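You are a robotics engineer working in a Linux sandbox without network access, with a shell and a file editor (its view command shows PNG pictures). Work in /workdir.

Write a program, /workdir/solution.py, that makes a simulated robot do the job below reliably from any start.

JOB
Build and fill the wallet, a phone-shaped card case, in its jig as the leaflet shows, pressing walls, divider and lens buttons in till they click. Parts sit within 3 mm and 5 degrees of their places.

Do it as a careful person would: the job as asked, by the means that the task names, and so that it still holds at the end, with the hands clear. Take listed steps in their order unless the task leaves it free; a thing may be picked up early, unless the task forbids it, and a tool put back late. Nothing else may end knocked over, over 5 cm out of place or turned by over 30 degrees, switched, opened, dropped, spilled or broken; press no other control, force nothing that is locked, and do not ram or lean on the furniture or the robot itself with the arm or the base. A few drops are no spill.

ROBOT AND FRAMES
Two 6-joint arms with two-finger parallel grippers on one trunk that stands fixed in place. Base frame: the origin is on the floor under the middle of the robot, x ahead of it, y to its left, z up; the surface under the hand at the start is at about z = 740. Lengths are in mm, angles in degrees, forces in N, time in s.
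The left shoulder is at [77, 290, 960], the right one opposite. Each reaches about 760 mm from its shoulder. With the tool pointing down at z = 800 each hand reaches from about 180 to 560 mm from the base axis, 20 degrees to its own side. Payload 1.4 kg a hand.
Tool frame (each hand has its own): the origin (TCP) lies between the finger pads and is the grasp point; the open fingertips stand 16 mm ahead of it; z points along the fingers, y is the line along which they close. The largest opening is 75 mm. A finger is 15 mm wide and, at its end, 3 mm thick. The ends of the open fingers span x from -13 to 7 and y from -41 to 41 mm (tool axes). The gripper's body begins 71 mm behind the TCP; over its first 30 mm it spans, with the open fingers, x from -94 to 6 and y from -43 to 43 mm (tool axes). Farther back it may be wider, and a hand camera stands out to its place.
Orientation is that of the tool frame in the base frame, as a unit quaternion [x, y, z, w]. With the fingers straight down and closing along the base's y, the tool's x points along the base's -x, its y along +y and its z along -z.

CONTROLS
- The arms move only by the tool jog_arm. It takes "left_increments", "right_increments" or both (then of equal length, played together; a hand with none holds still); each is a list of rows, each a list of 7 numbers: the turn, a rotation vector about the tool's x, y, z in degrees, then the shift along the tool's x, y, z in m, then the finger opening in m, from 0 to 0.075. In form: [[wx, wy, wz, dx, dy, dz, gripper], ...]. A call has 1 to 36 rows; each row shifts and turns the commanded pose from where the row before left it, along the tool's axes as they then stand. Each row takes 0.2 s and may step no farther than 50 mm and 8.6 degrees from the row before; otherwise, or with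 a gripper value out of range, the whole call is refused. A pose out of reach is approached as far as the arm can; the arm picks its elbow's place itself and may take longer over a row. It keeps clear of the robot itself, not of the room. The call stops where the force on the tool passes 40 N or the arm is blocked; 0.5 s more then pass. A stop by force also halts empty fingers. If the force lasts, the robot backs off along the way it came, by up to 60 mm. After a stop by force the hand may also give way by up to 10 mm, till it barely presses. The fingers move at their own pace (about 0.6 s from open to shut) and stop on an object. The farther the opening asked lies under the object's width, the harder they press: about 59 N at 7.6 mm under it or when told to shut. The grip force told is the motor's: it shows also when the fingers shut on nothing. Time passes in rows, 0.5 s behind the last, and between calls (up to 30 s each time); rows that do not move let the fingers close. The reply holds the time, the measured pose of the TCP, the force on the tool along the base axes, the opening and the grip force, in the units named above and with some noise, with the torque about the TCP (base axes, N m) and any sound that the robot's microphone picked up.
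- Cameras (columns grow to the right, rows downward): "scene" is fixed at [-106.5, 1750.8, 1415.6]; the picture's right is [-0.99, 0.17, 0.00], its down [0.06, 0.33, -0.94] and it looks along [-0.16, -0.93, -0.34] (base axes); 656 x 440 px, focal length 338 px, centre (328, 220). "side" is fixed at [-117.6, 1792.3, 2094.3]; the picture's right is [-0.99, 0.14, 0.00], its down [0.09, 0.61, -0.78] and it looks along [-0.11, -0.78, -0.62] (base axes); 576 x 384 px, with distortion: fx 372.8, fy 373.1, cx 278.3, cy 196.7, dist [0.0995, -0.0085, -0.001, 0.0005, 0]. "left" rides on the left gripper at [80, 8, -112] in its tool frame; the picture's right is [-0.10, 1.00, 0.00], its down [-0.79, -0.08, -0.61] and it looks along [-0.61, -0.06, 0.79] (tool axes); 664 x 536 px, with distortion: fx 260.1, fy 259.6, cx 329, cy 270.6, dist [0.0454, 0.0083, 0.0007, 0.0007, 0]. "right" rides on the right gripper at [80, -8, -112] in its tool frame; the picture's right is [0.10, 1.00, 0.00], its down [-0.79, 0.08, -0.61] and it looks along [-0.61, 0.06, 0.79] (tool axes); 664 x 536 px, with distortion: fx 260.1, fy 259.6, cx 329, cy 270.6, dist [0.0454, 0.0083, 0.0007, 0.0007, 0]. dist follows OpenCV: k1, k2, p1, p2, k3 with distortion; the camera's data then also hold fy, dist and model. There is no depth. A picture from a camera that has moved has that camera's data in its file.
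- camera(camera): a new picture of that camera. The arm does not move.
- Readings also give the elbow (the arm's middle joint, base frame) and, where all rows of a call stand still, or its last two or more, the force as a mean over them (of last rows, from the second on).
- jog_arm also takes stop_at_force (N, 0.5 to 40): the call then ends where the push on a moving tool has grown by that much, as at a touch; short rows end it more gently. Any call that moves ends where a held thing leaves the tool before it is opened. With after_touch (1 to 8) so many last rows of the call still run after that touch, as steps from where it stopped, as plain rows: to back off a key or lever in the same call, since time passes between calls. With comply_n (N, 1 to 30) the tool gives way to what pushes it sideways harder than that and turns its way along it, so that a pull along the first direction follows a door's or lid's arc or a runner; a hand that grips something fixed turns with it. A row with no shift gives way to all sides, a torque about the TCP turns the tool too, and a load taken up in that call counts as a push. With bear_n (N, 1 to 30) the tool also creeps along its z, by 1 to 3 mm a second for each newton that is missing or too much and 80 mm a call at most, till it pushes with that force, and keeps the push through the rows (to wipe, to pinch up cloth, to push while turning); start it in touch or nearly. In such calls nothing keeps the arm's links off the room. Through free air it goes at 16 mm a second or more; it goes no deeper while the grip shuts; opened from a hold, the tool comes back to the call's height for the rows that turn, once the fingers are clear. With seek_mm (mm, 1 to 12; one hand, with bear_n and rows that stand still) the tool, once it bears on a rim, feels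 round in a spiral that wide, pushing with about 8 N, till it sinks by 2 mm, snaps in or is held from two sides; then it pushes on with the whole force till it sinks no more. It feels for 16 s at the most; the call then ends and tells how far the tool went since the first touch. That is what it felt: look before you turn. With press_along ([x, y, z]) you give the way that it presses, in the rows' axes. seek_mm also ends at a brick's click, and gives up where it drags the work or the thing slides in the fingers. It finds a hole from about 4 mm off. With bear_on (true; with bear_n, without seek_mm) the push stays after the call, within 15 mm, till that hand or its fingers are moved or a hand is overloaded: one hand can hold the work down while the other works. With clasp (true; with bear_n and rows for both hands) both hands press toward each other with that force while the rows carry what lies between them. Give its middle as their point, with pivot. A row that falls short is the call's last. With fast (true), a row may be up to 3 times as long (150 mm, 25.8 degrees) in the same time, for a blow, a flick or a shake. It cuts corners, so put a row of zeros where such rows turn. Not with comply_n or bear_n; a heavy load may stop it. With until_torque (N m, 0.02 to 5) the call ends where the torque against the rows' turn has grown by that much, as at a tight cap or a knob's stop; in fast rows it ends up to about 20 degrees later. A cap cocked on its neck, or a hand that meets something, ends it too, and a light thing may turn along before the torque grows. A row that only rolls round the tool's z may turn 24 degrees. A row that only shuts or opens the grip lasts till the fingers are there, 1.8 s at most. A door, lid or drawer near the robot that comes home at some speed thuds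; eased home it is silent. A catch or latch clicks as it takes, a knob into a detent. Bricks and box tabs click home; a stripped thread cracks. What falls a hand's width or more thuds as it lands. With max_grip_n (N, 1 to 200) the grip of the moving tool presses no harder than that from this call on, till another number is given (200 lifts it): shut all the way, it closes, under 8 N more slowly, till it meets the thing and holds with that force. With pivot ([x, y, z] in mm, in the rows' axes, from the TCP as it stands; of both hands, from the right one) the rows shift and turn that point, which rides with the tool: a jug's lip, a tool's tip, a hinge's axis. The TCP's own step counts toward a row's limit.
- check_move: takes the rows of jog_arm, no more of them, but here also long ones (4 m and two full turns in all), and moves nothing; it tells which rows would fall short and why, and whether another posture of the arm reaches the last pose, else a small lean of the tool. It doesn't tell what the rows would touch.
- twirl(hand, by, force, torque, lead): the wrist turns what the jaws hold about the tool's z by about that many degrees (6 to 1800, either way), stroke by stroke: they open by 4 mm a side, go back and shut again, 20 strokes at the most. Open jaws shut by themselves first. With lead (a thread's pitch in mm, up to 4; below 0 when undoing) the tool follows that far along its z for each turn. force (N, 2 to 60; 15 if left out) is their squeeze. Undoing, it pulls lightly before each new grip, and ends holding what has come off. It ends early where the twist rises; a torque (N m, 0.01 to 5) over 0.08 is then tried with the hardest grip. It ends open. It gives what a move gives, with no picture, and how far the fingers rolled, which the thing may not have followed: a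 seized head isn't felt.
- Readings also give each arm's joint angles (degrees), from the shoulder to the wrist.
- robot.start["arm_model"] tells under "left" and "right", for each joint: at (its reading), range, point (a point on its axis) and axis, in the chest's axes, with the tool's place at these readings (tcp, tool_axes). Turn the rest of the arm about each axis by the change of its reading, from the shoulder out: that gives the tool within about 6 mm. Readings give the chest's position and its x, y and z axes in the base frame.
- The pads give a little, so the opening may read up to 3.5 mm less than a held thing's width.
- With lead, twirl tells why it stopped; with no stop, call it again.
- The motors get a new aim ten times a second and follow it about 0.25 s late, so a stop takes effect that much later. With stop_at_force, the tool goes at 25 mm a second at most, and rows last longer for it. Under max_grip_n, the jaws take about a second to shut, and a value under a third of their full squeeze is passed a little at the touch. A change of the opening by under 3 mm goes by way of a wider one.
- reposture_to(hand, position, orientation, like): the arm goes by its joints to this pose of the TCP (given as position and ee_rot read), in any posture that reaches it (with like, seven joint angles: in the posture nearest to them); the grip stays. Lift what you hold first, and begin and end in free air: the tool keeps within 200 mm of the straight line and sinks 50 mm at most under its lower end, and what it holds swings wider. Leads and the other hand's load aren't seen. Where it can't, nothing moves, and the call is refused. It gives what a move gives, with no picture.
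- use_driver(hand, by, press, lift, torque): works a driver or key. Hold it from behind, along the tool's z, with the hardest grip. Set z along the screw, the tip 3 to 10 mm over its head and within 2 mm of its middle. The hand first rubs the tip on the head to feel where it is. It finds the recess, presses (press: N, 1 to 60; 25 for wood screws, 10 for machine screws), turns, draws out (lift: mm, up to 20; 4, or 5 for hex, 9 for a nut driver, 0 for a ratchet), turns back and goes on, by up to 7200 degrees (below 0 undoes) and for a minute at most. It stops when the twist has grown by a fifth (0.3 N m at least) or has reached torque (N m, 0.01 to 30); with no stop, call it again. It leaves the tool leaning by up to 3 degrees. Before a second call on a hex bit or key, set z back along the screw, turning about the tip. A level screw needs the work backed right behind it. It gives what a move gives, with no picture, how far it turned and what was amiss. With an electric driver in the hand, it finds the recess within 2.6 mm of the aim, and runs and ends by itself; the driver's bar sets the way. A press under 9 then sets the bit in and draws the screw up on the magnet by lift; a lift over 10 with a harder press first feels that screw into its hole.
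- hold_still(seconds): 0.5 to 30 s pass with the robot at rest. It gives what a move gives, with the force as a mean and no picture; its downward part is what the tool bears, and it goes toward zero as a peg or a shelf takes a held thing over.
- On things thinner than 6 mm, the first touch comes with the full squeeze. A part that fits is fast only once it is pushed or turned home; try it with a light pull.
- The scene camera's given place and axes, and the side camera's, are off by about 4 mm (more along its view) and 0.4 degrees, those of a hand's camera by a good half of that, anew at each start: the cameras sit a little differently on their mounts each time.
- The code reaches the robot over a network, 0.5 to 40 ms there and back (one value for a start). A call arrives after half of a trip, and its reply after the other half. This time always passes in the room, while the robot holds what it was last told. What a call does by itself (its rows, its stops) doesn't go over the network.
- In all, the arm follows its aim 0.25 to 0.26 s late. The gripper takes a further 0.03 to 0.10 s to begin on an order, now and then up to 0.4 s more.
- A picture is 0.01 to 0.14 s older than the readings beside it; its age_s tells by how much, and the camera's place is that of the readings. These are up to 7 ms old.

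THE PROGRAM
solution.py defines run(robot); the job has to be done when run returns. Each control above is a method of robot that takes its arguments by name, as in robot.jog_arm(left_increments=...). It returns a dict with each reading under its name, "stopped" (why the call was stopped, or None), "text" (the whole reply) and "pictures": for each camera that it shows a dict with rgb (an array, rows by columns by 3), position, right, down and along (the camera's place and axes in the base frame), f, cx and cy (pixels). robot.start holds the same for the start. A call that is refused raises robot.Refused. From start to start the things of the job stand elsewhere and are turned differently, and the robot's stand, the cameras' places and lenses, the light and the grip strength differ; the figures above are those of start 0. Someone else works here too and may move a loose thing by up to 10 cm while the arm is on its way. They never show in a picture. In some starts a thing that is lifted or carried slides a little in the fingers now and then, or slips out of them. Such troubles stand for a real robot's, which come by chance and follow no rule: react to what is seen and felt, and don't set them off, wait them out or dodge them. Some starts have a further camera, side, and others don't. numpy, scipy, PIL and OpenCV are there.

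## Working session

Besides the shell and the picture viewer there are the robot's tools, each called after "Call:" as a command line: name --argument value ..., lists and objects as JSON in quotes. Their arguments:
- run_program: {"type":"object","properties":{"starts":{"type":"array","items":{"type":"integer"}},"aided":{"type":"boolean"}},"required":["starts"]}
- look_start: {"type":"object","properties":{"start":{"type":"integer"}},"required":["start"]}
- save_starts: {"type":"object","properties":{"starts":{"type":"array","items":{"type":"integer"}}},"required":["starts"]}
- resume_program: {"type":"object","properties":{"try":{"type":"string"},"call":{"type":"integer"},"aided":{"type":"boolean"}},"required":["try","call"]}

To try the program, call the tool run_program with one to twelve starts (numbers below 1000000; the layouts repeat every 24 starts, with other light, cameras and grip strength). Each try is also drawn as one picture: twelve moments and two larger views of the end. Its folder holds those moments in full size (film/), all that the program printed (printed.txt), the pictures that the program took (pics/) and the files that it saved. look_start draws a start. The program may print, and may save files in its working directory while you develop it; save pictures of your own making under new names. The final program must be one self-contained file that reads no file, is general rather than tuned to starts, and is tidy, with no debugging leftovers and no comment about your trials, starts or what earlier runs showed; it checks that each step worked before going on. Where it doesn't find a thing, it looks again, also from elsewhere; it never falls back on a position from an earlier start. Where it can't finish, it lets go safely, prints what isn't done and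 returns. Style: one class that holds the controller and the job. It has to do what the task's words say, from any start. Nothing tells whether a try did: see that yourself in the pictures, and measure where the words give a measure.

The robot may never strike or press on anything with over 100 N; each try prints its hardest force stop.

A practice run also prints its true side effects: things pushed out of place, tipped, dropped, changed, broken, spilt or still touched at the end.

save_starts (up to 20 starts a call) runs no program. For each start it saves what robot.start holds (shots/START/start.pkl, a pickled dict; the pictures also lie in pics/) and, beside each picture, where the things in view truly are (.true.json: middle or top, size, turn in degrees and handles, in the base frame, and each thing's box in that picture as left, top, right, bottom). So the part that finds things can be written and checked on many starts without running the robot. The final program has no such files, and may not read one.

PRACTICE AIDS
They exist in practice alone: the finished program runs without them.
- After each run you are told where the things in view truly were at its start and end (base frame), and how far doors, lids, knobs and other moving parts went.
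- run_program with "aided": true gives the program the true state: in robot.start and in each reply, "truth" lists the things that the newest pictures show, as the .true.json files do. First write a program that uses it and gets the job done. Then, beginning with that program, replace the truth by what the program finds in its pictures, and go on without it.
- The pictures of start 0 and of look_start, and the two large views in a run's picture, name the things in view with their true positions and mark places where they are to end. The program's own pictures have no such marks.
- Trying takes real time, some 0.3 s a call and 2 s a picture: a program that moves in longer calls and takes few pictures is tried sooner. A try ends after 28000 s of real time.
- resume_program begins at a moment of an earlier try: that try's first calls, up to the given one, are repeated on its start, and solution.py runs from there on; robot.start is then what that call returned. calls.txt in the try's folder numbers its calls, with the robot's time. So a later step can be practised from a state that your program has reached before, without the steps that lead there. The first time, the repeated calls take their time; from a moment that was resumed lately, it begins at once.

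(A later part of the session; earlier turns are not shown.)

```bash
cd /workdir; cat src/c_wsearch.py src/f_find.py src/f_plan.py
```

```text
# ---------------------------------------------------------------- searching

def level_grid(x, y, pitch, z):
    xs, ys = np.meshgrid(np.arange(*x, pitch), np.arange(*y, pitch))
    return np.dstack([xs, ys, np.full(xs.shape, float(z))])


def from_above(grid, things):
    """The colours of the things at a level grid of points, and where there is none."""
    above = np.array((0, 0, 1e5))
    _, colours, who = trace(above, unit(grid.reshape(-1, 3) - above), things)
    return colours.reshape(grid.shape), who.reshape(grid.shape[:2]) < 0


def overhead(view, image, grid):
    """An image of the view at a grid of points, and how steeply each is seen (0: not at all)."""
    pixels, rays = project(view, grid), unit(grid - view.pose[:3, 3])
    return sample(image, pixels), np.maximum(-rays[..., 2], 0) * shows(view, pixels) * (rays @ view.pose[:3, 2] > .45)


def tones(rgb):
    """Colours as brightness and hue, on a scale where a change of light only adds to the first."""
    logs = np.log(np.maximum(rgb, 0) + 10)
    mean = logs.mean(-1, keepdims=True)
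    return np.concatenate([mean, 2 * (logs - mean)], -1).astype(np.float32)


def blur(image, pixels):
    return cv2.GaussianBlur(image, (0, 0), pixels)


def rounded(radius):
    return cv2.getStructuringElement(cv2.MORPH_ELLIPSE, (2 * round(radius) + 1,) * 2)


def peaks(score, count, apart):
    """The cells of the highest values in a map that lie so many cells apart."""
    score, found = score.copy(), []
    for _ in range(count):
        _, top, _, (i, j) = cv2.minMaxLoc(score)
        found.append((top, j, i))
        cv2.circle(score, (i, j), apart, -9, -1)
    return found


def search_board(view, things, pitch=5.):
    """The shifts and turns on the table that lay a plan of the things best on the view."""
    def detail(colours, shown):
        shown = shown.astype(np.float32)
        t = tones(colours) * shown[..., None]
        return blur((t - blur(t, 10) / (blur(shown, 10)[..., None] + 1e-3)) * shown[..., None], 1.5)

    plan, _ = from_above(level_grid((-340, 340), (-155, 155), pitch, BOARD_Z), things)
    plan, found = detail(plan, np.ones(plan.shape[:2])), []
    grid = level_grid((-700, 700), (-520, 520), pitch, BOARD_Z)
    for angle in range(-180, 180, 4):
        colours, steep = overhead(view, view.image, apply(turn(z=angle), grid))
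        seen = detail(colours, steep > .3)
        energy = cv2.matchTemplate(seen ** 2, np.ones_like(plan), cv2.TM_CCORR)
        score = cv2.matchTemplate(seen, plan, cv2.TM_CCORR) / np.sqrt(energy + .2 * (plan ** 2).sum())
        found += [(top, turn(z=angle) @ shift(*grid[j, i, :2] + (340, 155))) for top, j, i in peaks(score, 2, 8)]
    return [pose for _, pose in sorted(found, key=lambda f: -f[0])[:6]]


def compare(view, things, scenery):
    """The view's tones in even light, and how far they differ from those of the things that are known."""
    pixels = level_grid((.5, view.size[0]), (.5, view.size[1]), 2, 0)[..., :2]
    rays = rays_at(view, pixels)
    _, colours, who = trace(view.pose[:3, 3], rays, scenery + things)
    foreign = (who >= 0) & (who < len(scenery)) | (on_plane(view, pixels, TABLE_Z)[:, 1] < TABLE_EDGE)
    foreign = foreign.reshape(pixels.shape[:2]).astype(np.uint8)
    expected, foreign = (cv2.resize(image, view.size, interpolation=cv2.INTER_NEAREST)
                         for image in (colours.reshape(*pixels.shape[:2], 3), cv2.dilate(foreign, rounded(3))))
    board = (expected == GREY).all(-1) & (view.hidden == 0)
    gain = np.median(view.image[board], 0) / GREY if board.sum() > 500 else 1
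    seen, expected = tones(view.image / gain), tones(np.minimum(expected, 252 / gain))
    shade = np.clip((seen - expected)[..., 0] * (view.hidden == 0), -.3, .3)
    seen[..., 0] -= (cv2.medianBlur((128 + 400 * shade).astype(np.uint8), 61) - 128.) / 400
    lo, hi = cv2.erode(expected, rounded(2)), cv2.dilate(expected, rounded(2))
    darker = cv2.morphologyEx(seen[..., 0], cv2.MORPH_BLACKHAT, rounded(6)) * cv2.erode(np.uint8((hi - lo)[..., 0] < .05), rounded(1))
    return Record(view=view, tones=seen, expected=expected, known=(foreign == 0) & (cv2.dilate(view.hidden, rounded(3)) == 0),
                  new=np.clip((norm(seen - np.clip(seen, lo, hi)) - .07) / .2, 0, 1), shadow=np.clip((darker - .04) / .08, 0, 1))


def unlike(seen, colour):
    """From 0 to 1: how far tones are from a colour, which may be lit somewhat less or much more, or be paled by a sheen."""
    wanted = tones(np.array(colour))
    light, hue = seen[..., 0] - wanted[0], wanted[1:]
    light = np.minimum(light + .1, 0) + .3 * np.maximum(light - .1, 0)
    vivid = np.clip(seen[..., 1:] @ hue / (hue @ hue + 1e-6), .5, 1.3)
    return np.clip((np.hypot(light, norm(seen[..., 1:] - vivid[..., None] * hue)) - .1) / .3, 0, 1)


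def evidence(seen, colour):
    """For each pixel, from -1 to 1: does it show this colour rather than what is known to be there? White on
    white shows by the shadow round it."""
    wrong, shadow = unlike(seen.tones, colour), 0
    if min(colour) > 180:
        shadow = cv2.dilate(seen.shadow, rounded(4)) * (1 - unlike(seen.expected, colour))
    return seen.new * (1 - .7 * wrong) + (1 - seen.new) * (.6 * shadow - wrong)


def merged(comparisons, images, grid):
    """The mean of the views' images at a grid of points, in which the steepest view of each counts most."""
    total, weight = 0, 1e-5
    for seen, image in zip(comparisons, images):
        values, steep = overhead(seen.view, np.dstack([image, seen.known]).astype(np.float32), grid)
        steep = steep ** 12 * (values[..., 1] > .5)
        total, weight = total + values[..., 0] * steep, weight + steep
    return ((total - 1e-5) / weight).astype(np.float32)


def best_places(maps, stencils, grid, angles, count):
    """The scores and the poses on a grid at which stencils, turned by one of the angles, fit their maps best."""
    best, turned, n = np.full(grid.shape[:2], -9, np.float32), np.zeros(grid.shape[:2]), len(stencils[0])
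    for angle in angles:
        M = cv2.getRotationMatrix2D((n // 2, n // 2), -angle, 1)
        score = sum(cv2.filter2D(image, -1, cv2.warpAffine(stencil, M, (n, n)), borderType=cv2.BORDER_CONSTANT)
                    for image, stencil in zip(maps, stencils))
        turned[score > best], best = angle, np.maximum(best, score)
    return [(top, shift(*grid[j, i]) @ turn(z=turned[j, i])) for top, j, i in peaks(best, count, 6)]


def search_shape(shape, attitude, comparisons, x, y, heights, pitch=1.5):
    """The scores and the poses at which a shape that lies in this attitude best explains what is new in the views."""
    lying = Record(shape=shape, pose=attitude @ shift(*-(shape.lo + shape.hi) / 2))
    size = norm(shape.hi - shape.lo) / 2
    reach = pitch * np.ceil((size + 12) / pitch)
    colours, empty = from_above(level_grid((-reach, reach + .1), (-reach, reach + .1), pitch / 3, 0), [lying])
    n, wanted, stencils = round(2 * reach / pitch) + 1, [], []
    for colour in np.unique([layer.colour for layer in shape.layers], axis=0):
        mask = ~empty & (norm(unit(colours) - unit(colour)) < 1e-3) & (norm(colours) > .8 * norm(colour))
        if mask.sum() > .1 * (~empty).sum() and norm(tones(colour) - tones(np.array(DARK))) > .2:
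            wanted.append(colour)
            stencils.append(cv2.resize(mask.astype(np.float32), (n, n), interpolation=cv2.INTER_AREA))
    if not stencils:
        return []
    area, inside = np.sum(stencils), cv2.resize((~empty).astype(np.uint8), (n, n), interpolation=cv2.INTER_NEAREST)
    ring = cv2.dilate(inside, rounded(12 / pitch)) - cv2.dilate(inside, rounded(4 / pitch))
    stencils = [stencil / area for stencil in stencils] + [-.5 * ring.astype(np.float32) / max(area, ring.sum() / 5)]
    images, found = [[evidence(seen, colour) for seen in comparisons] for colour in wanted], []
    others = [seen.new * np.max([1 - unlike(seen.tones, colour) for colour in wanted], 0) for seen in comparisons]
    for z in heights:
        grid = level_grid(x, y, pitch, z)
        maps = [merged(comparisons, some, grid) for some in images]
        found += best_places(maps + [merged(comparisons, others, grid).clip(0, 1)], stencils, grid, np.arange(0, 360, min(200 / size, 30)), 5)
    return sorted([(score, pose @ lying.pose) for score, pose in found], key=lambda f: -f[0])


def search_leaflet(comparisons):
    """The pose of the leaflet, from its bright foot; None where there is none."""
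    grid = level_grid((-450, 450), (100, 420), 3., TABLE_Z)
    bright = merged(comparisons, [seen.tones[..., 0] > np.log(115) for seen in comparisons], grid).clip(0, 1)
    stencil = np.zeros((141, 141), np.float32)
    stencil[71:76], stencil[65:70] = 1 / 705, -2 / 705
    score, pose = best_places([bright], [stencil], grid, np.arange(-40, 41), 1)[0]
    return pose @ turn(x=60) if score > .25 else None

    # ------------------------------------------------------------ finding the parts

    def identify(self, part, pose, views):
        """The best fit of a part about a pose, over the ways that it may be rolled there."""
        centre, others = (part.shape.lo + part.shape.hi) / 2, self.things(part)
        rolls = {'strip': (0, -30, 30, -90, 90, 180), 'lens': (0, -30, 30)}.get(part.kind, (0,))
        seeds = [pose @ shift(*centre) @ turn(x=roll) @ shift(*-centre) for roll in rolls]
        seeds += [resting(part.shape, seed, others, {'strip': (0, .4), 'lens': (0, 0)}.get(part.kind, (.6, .4))) for seed in seeds]
        seeds += [part.pose] if part.pose is not None else []
        fits = [fit_shape(part.shape, seed, views, others, (6, 4, 3, 2, 1.5, 1.2, 1.2),
                          stiffness(seed, (4, 4, 3), (8, 8 if part.kind == 'lens' else 5, 5))) for seed in seeds]
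        sunk = np.array([-self.room(apply(fit.pose, part.shape.points), others) for fit in fits])
        likely = np.exp(-(np.maximum(sunk - .8, 0) / 3) ** 2) * [.9 if lean(fit.pose) > 135 else 1 for fit in fits]
        best = fits[(likely * [fit.share * fit.count ** .25 for fit in fits]).argmax()]
        rested = resting(part.shape, best.pose, others, (0, .1) if part.kind == 'strip' else (.1, .1))
        fit = fit_shape(part.shape, rested, views, others, (2, 1.5, 1.2), stiffness(np.eye(4), (2, 2, .05), (.2, .2, 3)))
        return fit if fit.share > best.share - .1 else best

    def find(self, part, views, x=(-440, 440), y=(TABLE_EDGE, 230), tries=4):
        """The best fit of a part to what the views show in a region; its merit tells how sure that is."""
        views = trusted(views)
        if not views:
            return Record(merit=0.)
        comparisons = [compare(view, self.things(part), self.scenery) for view in views]
        attitudes = {'lens': ((0, 1), (55, .9), (100, .6), (180, .35)), 'end': ((0, 1), (180, .8))}.get(part.kind, ((0, 1),))
        places = sorted([(score * likely, pose) for roll, likely in attitudes for score, pose in
                         search_shape(part.shape, turn(x=roll), comparisons, x, y, (747, 754, 761))], key=lambda place: -place[0])
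        centre, best, tried = (part.shape.lo + part.shape.hi) / 2, Record(merit=0.), []
        taken = [middle(other) for other in self.things(part)[2:] if other.kind == part.kind == 'lens'] + part.not_at
        for score, pose in places:
            spot = apply(pose, centre)
            if len(tried) == tries or score < best.merit:
                break
            if any(norm((spot - other)[:2]) < 11 for other in taken) or any(near(pose, other, 8, 30) for other in tried):
                continue
            tried.append(pose)
            showing = [view for view in views if shows(view, project(view, spot))]
            fit = self.identify(part, pose, sorted(showing, key=lambda view: norm(view.pose[:3, 3] - spot))[:3])
            fit.score, fit.merit = score, score * min(1, fit.share / .7) ** 2
            best = max(best, fit, key=lambda f: f.merit)
        return best

    def survey(self):
        """Views of the whole table from above."""
        if not self.overview:
            self.overview = [self.inspect(np.array((x * side, y, 750.)), 280)
                             for side in (-1, 1) for x, y in ((90, -105), (280, -105), (280, 75), (90, 75))]
        return self.overview

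    def take_stock(self):
        """Finds the leaflet and the parts that lie about, the large ones first."""
        views = trusted(self.survey())
        pose = search_leaflet([compare(view, self.things(), []) for view in views])
        self.scenery = [] if pose is None else [Record(shape=leaflet_shape(), pose=pose)]
        for part in sorted(self.parts, key=lambda part: (part.kind != 'end', -part.shape.hi[0])):
            if part.pose is None:
                fit = self.find(part, views)
                part.pose, part.merit = fit.pose if fit.merit > .1 else None, fit.merit

    def lose(self, part):
        """Forgets where a part is."""
        part.last_place = part.last_place if part.pose is None else middle(part)
        part.pose, self.overview = None, []
        part.on_stand = part.landmark = part.examined = part.done = False

    def search(self, part):
        """Looks for a part round the place where it was last known, then all over the table."""
        fit, place, part.last_place = Record(merit=0.), part.last_place, None
        if place is not None:
            views = [self.inspect(np.r_[place[:2] + (x, 0), 750], 260) for x in (-60, 60)]
            fit = self.find(part, views, place[0] + (-170, 170), np.maximum(place[1] + (-170, 170), TABLE_EDGE))
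        if fit.merit < .45:
            fit = max(fit, self.find(part, self.survey()), key=lambda f: f.merit)
        part.pose, part.merit = fit.pose if fit.merit > .05 else None, fit.merit

    def close_ups(self, place, distance=180):
        views = [self.inspect(place, distance)]
        return trusted(views + [self.inspect(place, distance, unlike=[view for view in views if view])])

    def examine(self, part):
        """Makes sure of a loose part's pose from two sides, close up."""
        for attempt in range(6):
            if part.on_stand or part.examined:
                return True
            if part.pose is None:
                self.search(part)
            if part.pose is None:
                self.overview, part.not_at = [], []
                self.find_board(self.arms[attempt % 2])
                continue
            place, reach = middle(part), np.array((-1, 1)) * (norm(part.shape.hi - part.shape.lo) / 2 + 30)
            fit = self.find(part, self.close_ups(place), place[0] + reach, place[1] + reach)
            agrees = fit.merit > 0 and fit.share > .6 and norm(misplaced(part, fit.pose)[:3]) < 5
            merit, part.merit = max(fit.merit, agrees * part.merit * .8), 0
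            if merit > (.14 if part.kind == 'lens' else .3):
                part.pose, part.examined, part.not_at = fit.pose, True, []
            else:
                if not part.not_at:
                    self.lose(part)
                part.pose, part.not_at = None, part.not_at + [place]
        return part.examined

    def confirm(self, part, view):
        """Checks in a new view that a part is where it was, and refines that."""
        free = ((2, 2, .1), (.2, .2, 3)) if part.on_stand else ((2, 2, .2), (.7, .7, 2))
        fit = self.refit(part, [view], stiffness(frame(R=part.pose[:3, :3] if part.on_stand else np.eye(3)), *free))
        if fit.share < .28:
            self.lose(part)
            return False
        part.pose = fit.pose
        return True

    # ------------------------------------------------------------ choosing how to take a part

    def loose(self, but):
        return [part for part in self.things(but)[2:] if not (part.on_stand or part.done)]

    def crowding(self, part, pose, width, spares, swept=None):
        """What it costs that the hand comes down to this pose, the best opening for it, and the loose parts that are
        in the way of the hand or of the points swept."""
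        loose, best = self.loose(part), (np.inf, width + spares[-1], [])
        fixed = [thing for thing in self.things(part) + self.scenery if not any(thing is other for other in loose)]
        for spare in spares:
            points = apply(pose, hand_points(min(width + spare, 75)))
            fingers, body = points[:-len(BODY_POINTS)], points[-len(BODY_POINTS):]
            fingers = np.vstack([fingers, fingers + (0, 0, 3), fingers + (0, 0, 8)])
            room = min(self.room(fingers, fixed), self.room(body, fixed) - 8)
            if room > -1.2:
                fingers = fingers if swept is None else np.vstack([fingers, swept])
                blockers = [other for other in loose
                            if clearance(other.shape, apply(inv(other.pose), np.vstack([fingers, body])), 3).min() < 2.5]
                cost = 4 * max(0, 1 - room / 2) ** 2 + 12 * len(blockers) + (spares[0] - spare) / 4 + spare / 2 * (room < 0)
                best = min(best, (cost, min(width + spare, 75), blockers), key=lambda choice: choice[0])
        return best

    def swept(self, part, pose):
        """Points in the space that a part needs to rise from a pose."""
        points = apply(pose, part.shape.points)
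        inner = (points + points.mean(0)) / 2
        return np.vstack([p + (0, 0, z) for p in (points, inner, (points + inner) / 2) for z in (3, 7, 12)])

    def takings(self, part, arm, grasp):
        """The poses in which the arm could take the part with this grasp, cheapest first."""
        found = []
        for spin, (twist, cost, wider) in itertools.product(spins(part), twists(part)):
            pose = part.pose @ spin @ grasp.grip @ twist @ grasp.hand
            cost += awkward(pose)
            if cost < 6 + min([f[0] for f in found], default=20):
                found.append((cost + self.strain(arm, pose), pose, grasp.width + wider))
        return sorted([f for f in found if f[0] < np.inf], key=lambda f: f[0])[:4]

    def puttings(self, part, arm, grasp, goals):
        """The goals at which the arm could put the part with this grasp, cheapest first."""
        found = []
        for goal in (goal @ spin for goal in goals for spin in spins(part)):
            cost = awkward(goal @ inv(grasp.hold))
            if cost < np.inf:
                found.append((cost + self.strain(arm, goal @ inv(grasp.hold)), goal))
        return sorted([f for f in found if f[0] < np.inf], key=lambda f: f[0])[:4]

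    def best_taking(self, part, grasp, takings):
        best = Record(cost=np.inf)
        for cost, pose, width in takings:
            if cost < best.cost:
                more, opening, blockers = self.crowding(part, pose, width, (13, 10, 7), self.swept(part, part.pose))
                if cost + more < best.cost:
                    best = Record(cost=cost + more, pose=pose, opening=opening, spare=opening - width, blockers=blockers)
        return best

    def best_putting(self, part, grasp, puttings):
        best, handling = Record(cost=np.inf), HANDLING[part.kind]
        for cost, goal in puttings:
            if cost < best.cost:
                drop = handling.lead + .2 - grasp.grip[2, 3] if handling.flat else 0
                more, opening, blockers = self.crowding(part, shift(z=drop) @ goal @ inv(grasp.hold), grasp.width,
                                                        (6,) if handling.flat else (9, 5, 3.5), self.swept(part, goal))
                if cost + more < best.cost:
                    best = Record(cost=cost + more, goal=goal, opening=opening, blockers=blockers)
        return best

    def plan(self, part, goals):
        """The best way for one arm to take a part and put it at one of the goals."""
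        options = []
        for arm, grasp in itertools.product(self.arms, grasps(part)):
            puttings = self.puttings(part, arm, grasp, goals)
            takings = puttings and self.takings(part, arm, grasp)
            if takings:
                options.append((grasp.cost + takings[0][0] + puttings[0][0], arm, grasp, takings, puttings))
        best = Record(cost=np.inf)
        for least, arm, grasp, takings, puttings in sorted(options, key=lambda option: option[0])[:80]:
            if least < best.cost:
                take, put = self.best_taking(part, grasp, takings), self.best_putting(part, grasp, puttings)
                if grasp.cost + take.cost + put.cost < best.cost:
                    best = Record(cost=grasp.cost + take.cost + put.cost, arm=arm, grasp=grasp, take=take, put=put, second=None)
        return best

    def meeting(self, arm, first, second):
        """The cost and the pose of the part at which an arm can best pass it from its grasp to the other arm's."""
        hands = [inv(grasp.hold) for grasp in (first, second)]
        giver, taker = (apply(hand, hand_points(grasp.width + 14)) for hand, grasp in zip(hands, (first, second)))
        n = len(BODY_POINTS)
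        if apart(giver, taker) < 9 or min(apart(giver[-n:], taker), apart(giver, taker[-n:])) < 24:
            return np.inf, None
        up, across = -unit(hands[0][:3, 2] + hands[1][:3, 2]), unit(hands[1][:3, 2] - hands[0][:3, 2]) * arm.side
        level = frame(R=np.array([np.cross(across, up), across, up])) @ shift(*-(hands[0] @ TIP)[:3, 3])
        options = []
        for x, angle, tilt in itertools.product((350, 420), (-40, -20, 0, 20, 40), (-20, 0, 20)):
            pose = inv(self.board_pose()) @ shift(x, 0, 830) @ turn(y=-tilt) @ turn(z=angle) @ level
            options.append((self.strain(arm, pose @ hands[0]) + self.strain(self.other(arm), pose @ hands[1])
                            + (angle / 40) ** 2 + (tilt / 20) ** 2, pose))
        return min(options, key=lambda option: option[0])

    def plan_hand_over(self, part, goals):
        """The best way for one arm to take a part and for the other to take it over and put it at one of the goals."""
        best = Record(cost=np.inf)
        for arm in self.arms if part.kind == 'strip' else ():
            lists = []
            for hand, choose, poses in ((arm, self.best_taking, self.takings), (self.other(arm), self.best_putting, self.puttings)):
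                found = [(g, poses(part, hand, g, *[goals] * (hand is not arm))) for g in grasps(part)]
                found = sorted([(g, p) for g, p in found if p], key=lambda f: f[0].cost + f[1][0][0])[:30]
                lists.append([(g, choose(part, g, p)) for g, p in found])
            pairs = [(first.cost + take.cost + second.cost + put.cost + 6, first, take, second, put)
                     for (first, take), (second, put) in itertools.product(*lists)]
            for cost, first, take, second, put in sorted(pairs, key=lambda pair: pair[0]):
                if cost + 1 >= best.cost:
                    break
                for spin in spins(part):
                    turned = Record(**{**vars(second), 'grip': spin @ second.grip, 'hold': second.hold @ inv(spin)})
                    more, pose = self.meeting(arm, first, turned)
                    if cost + more < best.cost:
                        best = Record(cost=cost + more, arm=arm, grasp=first, take=take, second=turned, meeting=pose,
                                      put=Record(**{**vars(put), 'goal': put.goal @ inv(spin)}))
        return best

    def plan_to_seat(self, part):
        way = self.plan(part, [seat_of(part)])
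        return way if way.cost < 25 else min(way, self.plan_hand_over(part, [seat_of(part)]), key=lambda w: w.cost)

    def spots(self, part, attitudes):
        """Free, level places near both arms where a part could be set down, some for each of these attitudes."""
        pitch, grid = 3., level_grid((-330, 330), (-240, 130), 3., BOARD_Z)
        ground = heights(grid.reshape(-1, 3), self.things(part) + self.scenery).reshape(grid.shape[:2]).astype(np.float32)
        base = apply(self.board_pose(), grid)
        level = (cv2.morphologyEx(ground, cv2.MORPH_GRADIENT, np.ones((3, 3))) < .5) & (ground < BOARD_Z + .5)
        level &= (base[..., 0] > 215) & ((np.abs(grid[..., 0]) > 100) | (np.abs(grid[..., 1]) > 55))
        free = cv2.distanceTransform(np.pad(level, 1).astype(np.uint8), cv2.DIST_L2, 3)[1:-1, 1:-1] * pitch
        order = np.argsort(norm(base[..., :2] - (370, 0)).ravel() - 4 * np.minimum(free, 25).ravel())
        order = order[free.ravel()[order] > 8][::3]
        found = []
        for attitude in attitudes:
            pose, taken = frame(R=attitude[:3, :3]) @ shift(*-(part.shape.lo + part.shape.hi) / 2), []
            outline = apply(pose, part.shape.points[::3])[:, :2]
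            for place in grid.reshape(-1, 3)[order]:
                i, j = np.clip(((outline + place[:2] - grid[0, 0, :2]) / pitch).round().astype(int), 0, (219, 123)).T
                if free[j, i].min() > 8 and all(norm(place - other) > 90 for other in taken):
                    taken.append(place)
                    found.append(resting(part.shape, shift(*place) @ pose, [self.board], (.5 * (part.kind == 'end'), 0)))
                if len(taken) == 2:
                    break
        return found

    def plan_parking(self, part):
        """The best way to set a part down elsewhere so that it can go on to its seat from there."""
        spots, here, best = self.spots(part, lying(part)), (part.pose, part.on_stand), Record(cost=np.inf)
        for _ in range(10):
            way = self.plan(part, spots)
            if way.cost >= best.cost:
                break
            spots = [spot for spot in spots if not any(near(spot @ spin, way.put.goal, 60, 10) for spin in spins(part))]
            part.pose, part.on_stand = way.put.goal, False
            onward = self.plan_to_seat(part).cost
            part.pose, part.on_stand = here
            way.cost += min(onward, 60)
            best = min(best, way, key=lambda w: w.cost)
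            if onward < 25:
                break
        return best
```

```bash
cd /workdir; cat src/d_grasp.py; sed -n 1,250p src/g_job.py
```

```text
# ---------------------------------------------------------------- grasps

SAFE_Z = 795.
SEARCH = ((0, 0), (0, 0), (0, -1), (0, 0), (1.2, 0), (-1.2, 0), (0, 1), (2, 0), (-2, 0), (0, 0), (1, -1.5), (-1, 1.5))

# For each kind of part: the grip in N; how high over its seat it first meets the rim; the push that takes it in;
# how well it is lined up (mm along and across, degrees); and how well it must sit in the end (mm, degrees).
HANDLING = {kind: Record(grip=grip, lead=lead, push=push, aim=np.array(aim), fit=fit,
                         clicks=kind in ('strip', 'end', 'lens'), flat=kind in ('pin', 'sim', 'card'))
            for kind, grip, lead, push, aim, fit in (
                ('insert', 30, 2.6, 2.5, (.7, .7, .7), (1.6, 2.5)), ('pin', 18, POCKET + 2.5, 0, (.45, .35, 1.5), (1.6, 8)),
                ('sim', 18, POCKET + 2.5, 0, (.45, .35, 1), (1.6, 5)), ('strip', 50, 2.4, 3, (.8, .7, .5), (2.2, 3.5)),
                ('end', 50, 2.4, 3, (.8, .7, .8), (2.2, 3.5)), ('card', 20, 10.5, 0, (1, 1, 1), (2.2, 3.5)),
                ('cover', 50, LIP + .5, 1, (.6, .6, .4), (1.7, 2.5)), ('lens', 35, 4, 3, (.7, .7, 10), (2.2, 4.5)))}


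def spins(part):
    """The turns that leave a part as it was."""
    return [turn(z=angle) for angle in range(0, 360, {'strip': 180, 'lens': 15}.get(part.kind, 360))]


def lying(part):
    """The attitudes in which a part may be set down."""
    rolls = (0, 90) if part.kind == 'strip' or part.kind == 'lens' and lean(part.pose) > 50 else (0,)
    return [turn(z=angle) @ turn(x=roll) for roll in rolls for angle in range(0, 360, 30)]


def pinches(part):
    """Where the fingertips may hold a part, as (grip, width, cost). The grip is a frame at the fingers' ends, with
    y along their closing and z back toward the hand."""
    if part.kind == 'insert':
        found = [(shift(0, y, 2.8) @ turn(z=90), 36.1, abs(y) / 8) for y in (-16, -8, 0, 8)] + [(shift(-2, 0, 2.8), 58.1, .5)]
    elif part.kind == 'pin':
        found = [(shift(z=.1), 10, 0)]
    elif part.kind == 'sim':
        found = [(shift(z=.1), 15, 0), (shift(z=.1) @ turn(z=90), 25, 4.5)]
    elif part.kind == 'card':
        found = [(shift(x, 0, .1), 54, abs(x) / 8) for x in (-15, 0, 15)]
    elif part.kind == 'cover':
        found = [(shift(56, 0, 5.5) @ turn(z=90), 26, 0), (shift(56, 0, 5.5), 54, 1)]
    elif part.kind == 'lens':
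        found = [(shift(z=2), 16.9, 0)]
    else:
        half, inner = part.shape.hi[0], 14.3 if 'grey' in part.name else WALL / 2
        found = [(shift(x, (inner - WALL / 2) / 2, z), inner + WALL / 2, (x / 14) ** 2 + z / 2)
                 for x in np.arange(-40, 41, 8) if abs(x) < half - 12 for z in (2.2, part.shape.hi[2] / 2 + .1)]
        if part.kind == 'strip':
            top = part.shape.hi[2]
            found += [(shift(x, 0, top / 2) @ turn(x=90) @ shift(z=.7 - WALL / 2), top, abs(x) / 30)
                      for x in ((-48, -14, 14, 48) if half > 50 else (-24, -18, 18, 24))]
    both_ways = part.kind not in ('strip', 'lens')
    return [(grip @ turn(z=flip), width, cost) for grip, width, cost in found
            for flip in (0, 180) if not flip or both_ways or abs(grip[2, 2]) < .5]


def leaning(tilt):
    """The tool's pose in a grip; tilt leans the hand toward its camera. The fingers' lowest corner is level with the grip."""
    x, sin, cos = (PAD - 3) * np.tanh(tilt / 12), np.sin(np.radians(tilt)), np.cos(np.radians(tilt))
    return shift(z=3 * cos + PAD * abs(sin) - x * sin) @ turn(y=-tilt) @ DOWN @ shift(-x, 0, 3 - FINGER_END)


def grasps(part):
    """All ways to hold a part; hold is its pose in the tool's frame."""
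    tilts = np.r_[-135, -120, -105, np.arange(-90, 91, 7.5), 105, 120, 135] if part.kind == 'lens' else np.arange(-37.5, 46, 7.5)
    return [Record(grip=grip, hand=leaning(tilt), hold=inv(grip @ leaning(tilt)), width=width, cost=cost)
            for grip, width, cost in pinches(part) for tilt in tilts]


def twists(part):
    """How far the fingers may be askew on a loose part, which then turns to fit them; the cost of that, and how much
    wider it makes the part."""
    turns = [(0, 0)]
    if part.kind in ('strip', 'end') and not part.done:
        turns += [(-12, 0), (12, 0), (-24, 0), (24, 0), (0, -15), (0, 15), (-15, -15), (-15, 15), (15, -15), (15, 15)]
    return [(shift(z=2) @ turn(x=roll) @ turn(z=yaw) @ shift(z=-2), (roll / 10) ** 2 + (yaw / 6) ** 2, abs(roll) / 10 + abs(yaw) / 4)
            for roll, yaw in turns]


def awkward(pose):
    """How unwelcome a tool pose's lean is."""
    tilt, roll = np.degrees(np.arcsin(np.clip((-pose[2, 0], pose[2, 1]), -1, 1)))
    return np.inf if pose[2, 2] > -.55 else (tilt / 20) ** 2 + (roll / 15) ** 2


def middle(part):
    return apply(part.pose, (part.shape.lo + part.shape.hi) / 2)


def seat_of(part):
    """Where a part belongs, given where the part that bears it truly sits."""
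    return part.host.pose @ inv(part.host.seat) @ part.seat if part.host.done else part.seat


def misplaced(part, goal):
    """The nudge, in the goal's axes, from there to the part; a turn that leaves it as it was doesn't count."""
    d = min((offset(inv(goal) @ part.pose @ spin, np.eye(4)) for spin in spins(part)), key=lambda d: abs(d[5]))
    return d * (1, 1, 1, 1, 1, part.kind != 'lens')


def on_rim(part, miss):
    """For each axis of its pocket, how much speaks for a sim or the pin lying on the rim: it is then high, tilted
    and off the middle."""
    high = miss[2] - (.2 if part.kind == 'pin' else .55)
    return 4 * high + (np.abs(miss[[4, 3]]) - 1.75) / 3 + np.abs(miss[:2]) - .75 + (0, .05 * abs(miss[5]))


def squeeze_past(part):
    """A wall passes those before it with hardly any room. Gives the way outward from them, and how high it then
    still is over its slot."""
    top = WALL_HEIGHT if part.kind == 'end' else DIVIDER_HEIGHT
    return (unit(part.seat[:2, 3]), top - TAB_HEIGHT) if 'wall' in part.name else None


def heights(points, things):
    """The height of the topmost surface at these places."""
    above = np.array((0, 0, 1e6))
    rays = unit(np.c_[points[:, :2], np.full(len(points), BOARD_Z)] - above)
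    depth = np.full(len(rays), 1e7)
    for thing in things:
        cast(thing.shape, apply(inv(thing.pose), above), rays @ thing.pose[:3, :3], depth)
    return np.maximum(above[2] + depth * rays[:, 2], TABLE_Z)


def resting(shape, pose, things, freedom=(.5, .5)):
    """The pose let down on the things below it; it may tip about its level x and y by freedom radians."""
    centre, skin = (shape.lo + shape.hi) / 2, shape.points
    skin = np.vstack([skin, skin * (1, 1, 0)]) if shape.hi[2] < 1.2 else skin
    for _ in range(2):
        points, mid = apply(pose, skin), apply(pose, centre)
        axes = rot((0, 0, np.degrees(np.arctan2(pose[1, 0], pose[0, 0]))))
        x, y, _ = ((points - mid) @ axes).T
        best = linprog((1, 0, 0), -np.c_[np.ones(len(x)), y, -x], points[:, 2] - heights(points, things),
                       bounds=[(None, None)] + [(-f / 2, f / 2) for f in freedom]).x
        pose = nudge(pose @ shift(*centre), np.r_[0, 0, best[0], axes @ np.degrees((*best[1:], 0))]) @ shift(*-centre)
    return pose


def apart(a, b):
    """The least distance between two sets of points."""
    return cdist(a, b).min()

    # ------------------------------------------------------------ touching down

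    def height(self, arm, hold, goal):
        return (self.tool(arm) @ hold)[2, 3] - goal[2, 3]

    def land(self, arm, hold, goal, within, newtons, passing=None):
        """Lines a frame on the tool up over a goal, lowers it there and presses. With the shoulder doing that alone,
        the other joints stay stuck and the tool keeps its course. Something that stands beside the goal is passed
        farther out; a wrist joint then steers in. Gives the aim that lifts the tool again."""
        within, point = np.r_[within[:2], 1, 1.5, 1.5, within[2]], hold[:3, 3]
        J, (outward, clear) = self.jacobian(arm, point), passing or (np.zeros(2), 0)
        lift = np.eye(6)[1] / J[2, 1]
        effect = outward @ (J - np.outer(J @ lift, J[2]))[:2]
        joint = 4 if abs(effect[4]) > abs(effect[3]) / 2.2 else 3
        steer = np.eye(6)[joint] / effect[joint] if passing else np.zeros(6)
        swerve = steer * min(0, clear * outward @ (J @ lift)[:2] - 2)

        def landing(move):
            return nudge(self.tool(arm) @ hold, J @ (move - (self.height(arm, hold, goal) + J[2] @ move) * lift))

        def miss():
            low_or_high = not clear + 2 < self.height(arm, hold, goal) < clear + 13
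            return np.abs(offset(inv(goal) @ landing(swerve), np.eye(4)) / within).max() + 9 * low_or_high

        def lined_up():
            q = self.joints(arm, goal @ inv(hold)) - swerve
            over = (arm.q[1] - q[1]) / lift[1]
            return q + lift * (over if clear + 3.5 < over < clear + 11 else clear + 8)

        self.converge(arm, miss, lined_up, point, 20)
        start, raised = arm.aim - np.sign(lift) * FRICTION, arm.aim + np.sign(lift) * (FRICTION + .5)
        if passing:
            low = start - (self.height(arm, hold, goal) - clear + 2) * lift
            self.jog(arm, [start, (start + low) / 2, low, low])
            self.look(arm)
            if not self.sink(arm, hold, shift(z=clear - 1) @ goal, lift):
                return raised
            start, drawn = arm.aim, 0
            for _ in range(4):
                astray = outward @ (landing(np.zeros(6)) - goal)[:2, 3]
                if abs(astray) > .35:
                    way = np.sign(-astray * steer)
                    start, drawn = start - .8 * astray * steer + (way - drawn) * FRICTION, way
                    self.jog(arm, [start, start])
        low, press = start - self.height(arm, hold, goal) * lift, self.push(arm, newtons, point)
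        self.jog(arm, [start, (start + low) / 2, low, low + press / 2, low + press])
        self.sink(arm, hold, shift(z=.6) @ goal, lift)
        return raised

    def sink(self, arm, hold, goal, lift):
        """Lowers the aim step by step till a frame on the tool is down at a goal. False where it stops short of that."""
        heights = [np.inf, np.inf, self.height(arm, hold, goal)]
        while 0 < heights[-1] < heights[-3] - .4 and arm.aim_known:
            self.jog(arm, [arm.aim - 1.4 * lift] * 2)
            heights.append(self.height(arm, hold, goal))
        return heights[-1] < .5

    def press(self, arm, point, clicks):
        """Pushes harder with a point of the tool, by up to 6 N, till more than so many clicks have been heard."""
        for _ in range(3):
            if self.clicks == clicks:
                self.jog(arm, [arm.aim + self.push(arm, 2, point)] * 2)

    def unload(self, arm):
        self.jog(arm, [arm.q + arm.lag] * 2)

    def rise(self, arm, mm=25):
        self.glide(arm, shift(z=mm) @ self.tool(arm), 5)

    # ------------------------------------------------------------ taking and putting

    def holding(self, arm, width):
        return width - 4 < arm.gap < width + 4 and arm.gap > 1.2

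    def ease_shut(self, arm, opening, enough):
        for _ in range(4):
            if arm.gap > enough:
                self.set_opening(arm, opening, max_grip_n=6)

    def close_on(self, arm, part, grasp):
        """Shuts the fingers on a part, slowly. They centre and square it; the rest of its pose stays as it was."""
        part.landmark = part.on_stand = part.examined = False
        self.overview = []
        self.ease_shut(arm, grasp.width - 3, grasp.width + .5)
        if arm.gap < grasp.width - 2:
            return False
        d = offset(inv(self.tool(arm)) @ part.pose @ grasp.grip, grasp.hold @ grasp.grip)
        self.set_opening(arm, 0, max_grip_n=HANDLING[part.kind].grip)
        if not self.holding(arm, grasp.width):
            return False
        arm.held, arm.grasp = part, grasp
        arm.hold = nudge(grasp.hold @ grasp.grip, d * (1, 0, 1, 0, 1, 0)) @ inv(grasp.grip)
        return True

    def respin(self, part, grasp, pose):
        """Of a part's equal poses, takes the one that this grasp at this tool pose means."""
        part.pose = min((part.pose @ spin for spin in spins(part)), key=lambda T: norm(offset(T, pose @ grasp.hold)[3:]))

    def take(self, part, way):
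        """Picks a part up. False where it isn't where it was seen or the fingers miss it. A flat part is gripped from
        below its rim if it lies high enough for that; else the fingertips are set down beside it."""
        arm, grasp, flat = way.arm, way.grasp, HANDLING[part.kind].flat
        self.respin(part, grasp, way.take.pose)
        relative, arm.opening = inv(part.pose) @ way.take.pose, way.take.opening
        self.rest(self.other(arm))
        if not self.travel(arm, shift(z=18) @ way.take.pose):
            return False
        part.landmark = False
        if not self.confirm(part, self.look(arm)):
            return False
        part.landmark, pose = True, part.pose @ relative
        along, across, hand = min(3, 1 + part.shape.hi[0] / 15), way.take.spare / 5, apply(pose, hand_points(arm.opening))
        self.glide(arm, shift(z=4) @ pose, 5)
        self.look(arm)
        if not flat:
            self.settle(arm, pose, (along, across, 1, 2.5, 2.5, 2.5))
        elif (hand[:, 2] - heights(hand, self.things(part))).min() > 3:
            pose = shift(z=-1.3 if part.kind == 'pin' else -2) @ pose
            self.settle(arm, pose, (along, across, .6, 60 / arm.opening, 2.5, 2.5))
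        else:
            tips = grasp.hold @ grasp.grip
            self.land(arm, tips, shift(z=-.3) @ pose @ tips, (along, across, 2), 2)
        miss = offset(self.tool(arm) @ TIP, pose @ TIP)
        placed = norm(miss[:3]) < 5.5 and abs(miss[:3] @ pose[:3, 1]) < 3.5 and miss[2] < 1.5 - .4 * flat and norm(miss[3:]) < 6
        if placed and self.close_on(arm, part, grasp):
            self.rise(arm, 22)
            return self.measure(arm)
        part.landmark = part.examined = False
        if flat and arm.gap < grasp.width - 2:
            self.rise(arm)
        else:
            self.let_go(arm, way.take.opening)
        return False

    def let_go(self, arm, opening):
        """Opens the fingers, a little at least, and rises. They may overshoot, and catch something on their way back."""
        arm.held = None
        self.set_opening(arm, max(opening, arm.gap + 5))
        if arm.squeeze > 4:
            self.set_opening(arm, arm.gap + 10)
        self.rise(arm)

    def still_held(self, arm):
        if not self.holding(arm, arm.grasp.width):
            part, arm.held = arm.held, None
            self.lose(part)
            self.set_opening(arm, 20)
        return arm.held is not None

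    def measure(self, arm, watched=False, doubtful=False):
        """Finds how the part lies in the fingers; False if it is gone. If watched, the other hand's camera helps."""
        if not self.still_held(arm):
            return False
        views, sights = [], [unit(self.tool(arm)[:3, 1] * side + (0, 0, .9)) for side in (-1, 1)]
        for distance in (190, 250) if watched else ():
            views = views or trusted([self.inspect(middle(arm.held), distance, [self.other(arm)], sights)])
        self.fit_hold(arm, views + [self.look(arm)], doubtful)
        self.rest(self.other(arm))
        return self.still_held(arm)

    def fit_hold(self, arm, views, doubtful):
        """Fits the held part to the views, of which the last is the hand's own. That one can't tell a slide along its
        line of sight. A second one can; but a small slide counts only where the hold is doubtful."""
        part, axes = arm.held, frame(R=self.tool(arm)[:3, :3])
        fit = self.refit(part, views[-1:], stiffness(axes, (1.5, .4, .15), (.7, .4, .7)), (4, 3, 2, 1.5, 1.2, 1.2))
        if len(views) > 1:
            free = self.refit(part, views, stiffness(axes, (1.8, .5, 1.8), (.8, 3, .8)))
            if free.share < .45:
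                free = max([free] + self.slipped(arm, views), key=lambda f: f.share * f.count * (2 if f is free else 1))
            if doubtful or free.share > .4 and not near(free.pose @ arm.grasp.grip, fit.pose @ arm.grasp.grip, 2.8, 2.5):
                fit = free
        if fit.share > .4:
            part.pose, arm.hold = fit.pose, inv(self.tool(arm)) @ fit.pose
        return fit.share > .4

    def slipped(self, arm, views):
        """Good fits of the held part in poses to which it may have slid or swung, and still be between the pads."""
        part, tool = arm.held, self.tool(arm)
        belief = stiffness(frame(R=tool[:3, :3]), (4, .6, 3), (1.5, 6, 1.5))
        seeds = [tool @ TIP @ shift(x, 0, z) @ turn(y=swing) @ inv(TIP) @ arm.hold
                 for x, z, swing in itertools.product((-6, 0, 6), (0, 4), (-20, -8, 0, 8, 20))]
        fits = [fit_shape(part.shape, seed, views, self.things(part), (6, 4, 3, 2, 1.5, 1.2, 1.2), belief) for seed in seeds]
        pads = apply(tool, list(itertools.product((-6, 0, 6), [0], np.arange(6, FINGER_END, .5))))
        return [fit for fit in fits if fit.share > .5 and fit.count > 12
                and clearance(part.shape, apply(inv(fit.pose), pads)).min() < 0]

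    def hand_over(self, way):
        """Passes the held part to the other hand. Gives the arm that holds it in the end, if any."""
        giver, taker, grasp = way.arm, self.other(way.arm), way.second
        part, taker.opening = giver.held, grasp.width + 14
        self.travel(giver, way.meeting @ inv(giver.hold))
        if not self.measure(giver):
            return None
        self.travel(taker, part.pose @ inv(grasp.hold) @ shift(z=-70))
        for back in (30, 0):
            if not (self.fit_hold(giver, [self.look(taker), self.look(giver)], True) and self.still_held(giver)):
                self.glide(taker, self.tool(taker) @ shift(z=-40))
                self.rest(taker)
                return giver if giver.held else None
            self.glide(taker, part.pose @ inv(grasp.hold) @ shift(z=-back), 6)
        self.look(taker)
        self.settle(taker, part.pose @ inv(grasp.hold), np.array((1.2, 1.2, 1.2, 2, 2, 2)))
        giver.held = None
        if not self.close_on(taker, part, grasp):
            giver.held, taker.opening = part, grasp.width + 14
            giver, taker = taker, giver
        self.set_opening(giver, giver.gap + 14)
        self.glide(giver, self.tool(giver) @ shift(z=-60))
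        self.rest(giver)
        return taker

    def fingers_below(self, arm):
        """How far the fingers reach below the held part's underside."""
        return max(0, -apply(inv(arm.hold), hand_points(arm.gap))[:, 2].min())

    def lower_in(self, arm, goal):
        """Lowers the held part into its seat at this goal, and clicks it in if it is made for that. False where it
        meets the rim; it is then lifted again."""
        part, handling, clicks = arm.held, HANDLING[arm.held.kind], self.clicks
        above = self.land(arm, arm.hold, goal @ shift(z=handling.lead), handling.aim, handling.push, squeeze_past(part))
        if self.clicks == clicks:
            self.follow(part.host, [self.look(arm)])
        miss = misplaced(part, seat_of(part))
        aside, sunk = np.abs(miss[:2]).max(), handling.lead - miss[2]
        if handling.clicks:
            if aside < min(.8 + sunk, 2.5):
                self.press(arm, arm.hold[:3, 3], clicks)
            good = self.clicks > clicks and sunk > -1.5
        else:
            good = aside < 2 and sunk > 1.2 if part.kind == 'insert' else aside < 1 and abs(miss[5]) < .7
        self.jog(arm, [arm.q + arm.lag if good else above] * 2)
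        return good

    def hover_over(self, arm, goal):
        """Holds a thin part just over its seat at this goal, with the fingers clear of everything."""
        handling = HANDLING[arm.held.kind]
        pose = shift(z=handling.lead + self.fingers_below(arm)) @ goal @ inv(arm.hold)
        return self.settle(arm, pose, np.r_[handling.aim[:2], 1.5, 2.5, 2.5, handling.aim[2]], arm.hold, 40, arm.held.host)

    def put(self, arm, put):
        """Puts the held part in its seat. False where it doesn't go in; it is then still held, unless it was lost."""
        part, handling = arm.held, HANDLING[arm.held.kind]
        spin = inv(seat_of(part)) @ put.goal
        self.travel(arm, shift(z=handling.lead + 14) @ put.goal @ inv(arm.hold))
        for attempt, aside in enumerate(SEARCH):
            if not (self.measure(arm, True, attempt > 0 or part is self.cover) if attempt % 4 == 0 else self.still_held(arm)):
                return False
            if attempt == 0:
                self.follow(part.host, [self.look(arm)])
```

```bash
cd /workdir; sed -n 251,490p src/g_job.py
```

```text
            goal = seat_of(part) @ spin
            if handling.flat:
                good = self.hover_over(arm, goal)
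            else:
                good = self.lower_in(arm, goal @ shift(*np.multiply(aside, {'cover': 0, 'insert': .4}.get(part.kind, 1))))
            if good and self.still_held(arm):
                self.let_go(arm, put.opening)
                part.pose = seat_of(part) @ spin
                return True
        self.rise(arm, 15)
        return False

    def set_down(self, arm, put):
        """Sets the held part down on a free spot."""
        part = arm.held
        self.travel(arm, shift(z=14) @ put.goal @ inv(arm.hold))
        if self.measure(arm):
            self.land(arm, arm.hold, shift(z=self.fingers_below(arm)) @ put.goal, (3, 3, 5), 1)
            self.unload(arm)
            self.let_go(arm, put.opening)
            part.pose = put.goal

    def lay_aside(self, arm):
        """Sets the held part down wherever that is easiest; if it can't be laid level, as it hangs from a level hand."""
        part, grasp = arm.held, Record(hold=arm.hold, grip=arm.grasp.grip, width=arm.grasp.width)
        level = [turn(z=angle) @ DOWN @ arm.hold for angle in range(0, 360, 30)]
        for attitudes in (lying(part), level):
            put = self.best_putting(part, grasp, self.puttings(part, arm, grasp, self.spots(part, attitudes)))
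            if put.cost < np.inf:
                return self.set_down(arm, put)
        self.let_go(arm, arm.gap + 10)

    def touch(self, part, grips, opening, within, newtons):
        """Sets the fingertips down in the handiest of these grips. Gives the arm, and the grip in its tool's frame."""
        options = []
        for arm, grip, tilt in itertools.product(self.arms, grips, (0, -7.5, 7.5, 15, 22.5, 30, 42, 55)):
            pose = grip @ leaning(tilt)
            cramped = self.room(apply(shift(z=1) @ pose, hand_points(opening)), self.things(part)) < 0
            cost = awkward(pose) + self.strain(arm, pose) + (tilt / 15) ** 2 + 20 * cramped
            options.append((cost, arm, grip, pose))
        cost, arm, grip, pose = min(options, key=lambda option: option[0])
        if cost == np.inf:
            return None, None
        arm.opening, tips = opening, inv(pose) @ grip
        self.rest(self.other(arm))
        self.travel(arm, shift(z=12) @ pose)
        self.look(arm)
        self.land(arm, tips, grip, within, newtons)
        return arm, tips

    def rub(self, part, stroke):
        """Presses lightly on a part with shut fingertips and draws it by a stroke (x, y)."""
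        place = apply(part.pose, (0, 0, part.shape.hi[2] / 2))
        top = shift(*place[:2], heights(place[None], [part])[0])
        arm, tips = self.touch(part, [top @ turn(z=angle) for angle in range(0, 360, 30)], 0., (2, 2, 5), 1.5)
        if arm:
            move = self.joints(arm, shift(*stroke) @ self.tool(arm)) - self.joints(arm, self.tool(arm))
            pull = np.degrees(unit(stroke) @ self.jacobian(arm, tips[:3, 3])[:2]) * 1.2 / 1000 / SPRING
            move += pull + np.tanh(move / .05) * FRICTION / 2
            self.jog(arm, [arm.aim + share * move for share in (.4, .6, .8, 1, 1)])
            self.unload(arm)
            self.rise(arm)

    def tuck(self, part, miss, axis):
        """Closes the fingers across a pocket along one of its axes, so that one of them pushes a sim or the pin off
        the rim, and the other stays clear."""
        width, centre = (part.shape.hi - part.shape.lo)[axis], np.r_[miss[:2] / 2, POCKET]
        stroke = np.clip(miss[axis], -1.4, 1.4)
        centre[axis] = (part.shape.hi + part.shape.lo)[axis] / 2 + miss[axis] - stroke - 1.5 * np.sign(stroke)
        grips = [seat_of(part) @ shift(*centre) @ turn(z=90 * (axis - 1) + flip) for flip in (0, 180)]
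        arm, _ = self.touch(part, grips, width + 2 * abs(stroke) + 5.5, (1.5, .45, 1.5), 1)
        if arm:
            self.ease_shut(arm, width + 2, width + 2.4)
            if arm.squeeze > 3:
                self.unload(arm)
                self.let_go(arm, 0)
            else:
                self.rise(arm)

    def covered(self):
        return self.cover.pose is not None and near(self.cover.pose, seat_of(self.cover), 9, 9)

    def press_home(self, part, firmly):
        """Presses on a part that should be clicked in; on the cover, where that lies over it."""
        covered, clicks = self.covered() and part.kind != 'lens', self.clicks
        top = np.r_[part.pose[:2, 3], self.cover.pose[2, 3] + 4 if covered else part.pose[2, 3] + part.shape.hi[2]]
        turns = range(0, 360, 45 if covered or part.kind == 'lens' else 180)
        arm, tips = self.touch(part, [shift(*top) @ turn(z=heading(part.pose) + angle) for angle in turns], 0., (2, 1, 5), 2)
        if arm:
            if firmly:
                self.press(arm, tips[:3, 3], clicks)
            self.unload(arm)
            self.rise(arm)

    # ------------------------------------------------------------ the job

    def sight(self, part):
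        """How far a part that was let go is off its seat; None where it isn't near. A small part's tilt shows only
        from low down."""
        part.landmark, place = False, middle(part)
        if part.kind in ('sim', 'pin'):
            views = [self.inspect(place, 160, sights=[unit(side * np.array(way) + (0, 0, .55)) for side in (-1, 1)])
                     for way in ((0, 0, 0), (1, 0, 0), (0, 1, 0))]
            views, free = trusted(views), ((2, 2, .6), (6, 6, 3))
            self.last_views = views
        else:
            views, free = self.close_ups(place, 220 if part is self.cover else 160), ((2, 2, 1), 3)
        self.follow(part.host, views)
        seeds = [seat_of(part) @ shift(x, y) for x, y in ((0, 0), (3, 3), (-3, 3), (3, -3), (-3, -3))]
        fit = max((fit_shape(part.shape, seed, views, self.things(part), REACHES, stiffness(seed, *free)) for seed in seeds),
                  key=lambda f: f.share * f.count ** .25)
        if fit.share < .45:
            self.lose(part)
            return None
        part.pose = fit.pose
        return misplaced(part, seat_of(part))

    def seated(self, part, patience):
        """Checks by sight that a part sits in its seat. A flat one that is close is moved there; any other gets a
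        second look."""
        handling, small, tucked = HANDLING[part.kind], part.kind in ('sim', 'pin'), np.zeros(2)
        (mm, degrees), looks = handling.fit, 8 if handling.flat else 2
        for attempt in range(looks):
            if part is self.cover:
                self.secure()
            miss = self.sight(part)
            if miss is None or norm(miss[:3]) > (6 if small else 9):
                return False
            signs = on_rim(part, miss) - min(.3 * tucked.sum() + .15 * patience, 1)
            if norm(miss[:3]) < mm + .05 * patience and norm(miss[3:]) < degrees and not (small and signs.max() > -.5):
                part.pose = seat_of(part) @ shift(*miss[:2]) @ turn(z=miss[5])
                return True
            if small and attempt < looks - 1:
                axis = (signs - tucked / 2).argmax()
                tucked[axis] += 1
                self.tuck(part, miss, axis)
            elif handling.flat and attempt < looks - 1:
                self.rub(part, -seat_of(part)[:2, :2] @ miss[:2])
        return False

    def secure(self, thorough=False):
        """A clicked part pops loose at a light knock from the side. For each pop, the parts are pressed till one clicks
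        again; where none does, they are looked at, and one that is out of its seat is to be put in anew. Two pops may
        be heard as one, so a thorough round presses all parts."""
        fast = [part for part in self.parts if part.done and HANDLING[part.kind].clicks]
        for attempt, part in itertools.product(range(5), sorted(fast[::-1], key=lambda part: part.kind == 'lens')):
            self.clicks = min(self.clicks, self.pops + sum(other.done for other in fast))
            if self.clicks - self.pops == sum(other.done for other in fast) and not (thorough and attempt == 0):
                return
            if attempt == 2 and (part.kind == 'lens' or not self.covered()):
                part.done = part.landmark = self.seated(part, 0)
            elif part.done and not (self.covered() and part.name == 'divider'):
                self.press_home(part, attempt % 2)

    def park(self, part):
        """Sets a part down where it is out of the way and easy to take. One that can't be taken is drawn closer,
        or toppled if it stands on its head."""
        if self.examine(part):
            way = self.plan_parking(part)
            if way.cost == np.inf:
                stroke = 35 * unit((apply(inv(self.board_pose()), (400, 0, 0)) - middle(part))[:2])
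                if lean(part.pose) > 135:
                    stroke = 12 * part.pose[:2, 1] * np.sign(stroke @ part.pose[:2, 1])
                self.rub(part, stroke)
                part.pose, part.examined, part.on_stand, self.overview = shift(*stroke / 2) @ part.pose, False, False, []
            elif self.take(part, way):
                self.set_down(way.arm, way.put)

    def install(self, part):
        for attempt in range(10):
            if not self.examine(part):
                return False
            way = self.plan_to_seat(part)
            if way.cost == np.inf:
                self.park(part)
            elif way.take.blockers + way.put.blockers:
                self.park((way.take.blockers + way.put.blockers)[0])
            elif self.take(part, way):
                arm = self.hand_over(way) if way.second else way.arm
                if arm and (arm is not way.arm) == bool(way.second) and self.put(arm, way.put):
                    part.done = part.landmark = HANDLING[part.kind].clicks or self.seated(part, attempt)
                    if part.done:
                        return True
                elif arm and arm.held:
                    self.lay_aside(arm)
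        return False

    def prepare(self):
        if not all(self.find_board(arm) for arm in self.arms):
            return False
        for arm in self.arms:
            self.calibrate(arm)
        self.take_stock()
        return True

    def review(self):
        """Before the cover goes on and at the end: makes sure of all that is in so far and can still be seen."""
        self.secure(thorough=self.pops > self.reviewed_pops)
        self.reviewed_pops = self.pops
        for part in self.parts:
            if part.done and (part.kind == 'cover' or part.kind in ('sim', 'pin') and not self.cover.done):
                part.done = part.landmark = self.seated(part, 4)
        self.secure()

    def build(self):
        """Puts the parts in, in the leaflet's order."""
        for _ in range(2 * len(self.parts)):
            if all(part.done for part in self.parts) or next(p for p in self.parts if not p.done) is self.cover:
                self.review()
            waiting = [part for part in self.parts if not part.done]
            if not waiting or not self.install(waiting[0]):
                return
            self.secure()

    def withdraw(self):
        for arm in sorted(self.arms, key=lambda arm: arm.held is None):
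            if arm.held:
                self.lay_aside(arm)
            self.rest(arm)

    def work(self):
        """Does the job, and tells what is left of it."""
        try:
            if self.prepare():
                self.build()
        except self.robot.Refused as refusal:
            print('A move was refused:', refusal)
            for arm in self.arms:
                self.forget_aim(arm)
        self.withdraw()
        missing = [part.name for part in self.parts if not part.done]
        missing += ['a part that popped loose'] * (self.clicks - self.pops < sum(HANDLING[p.kind].clicks and p.done for p in self.parts))
        print('Not done: ' + ', '.join(missing) if missing else 'The wallet is built and filled.')
```

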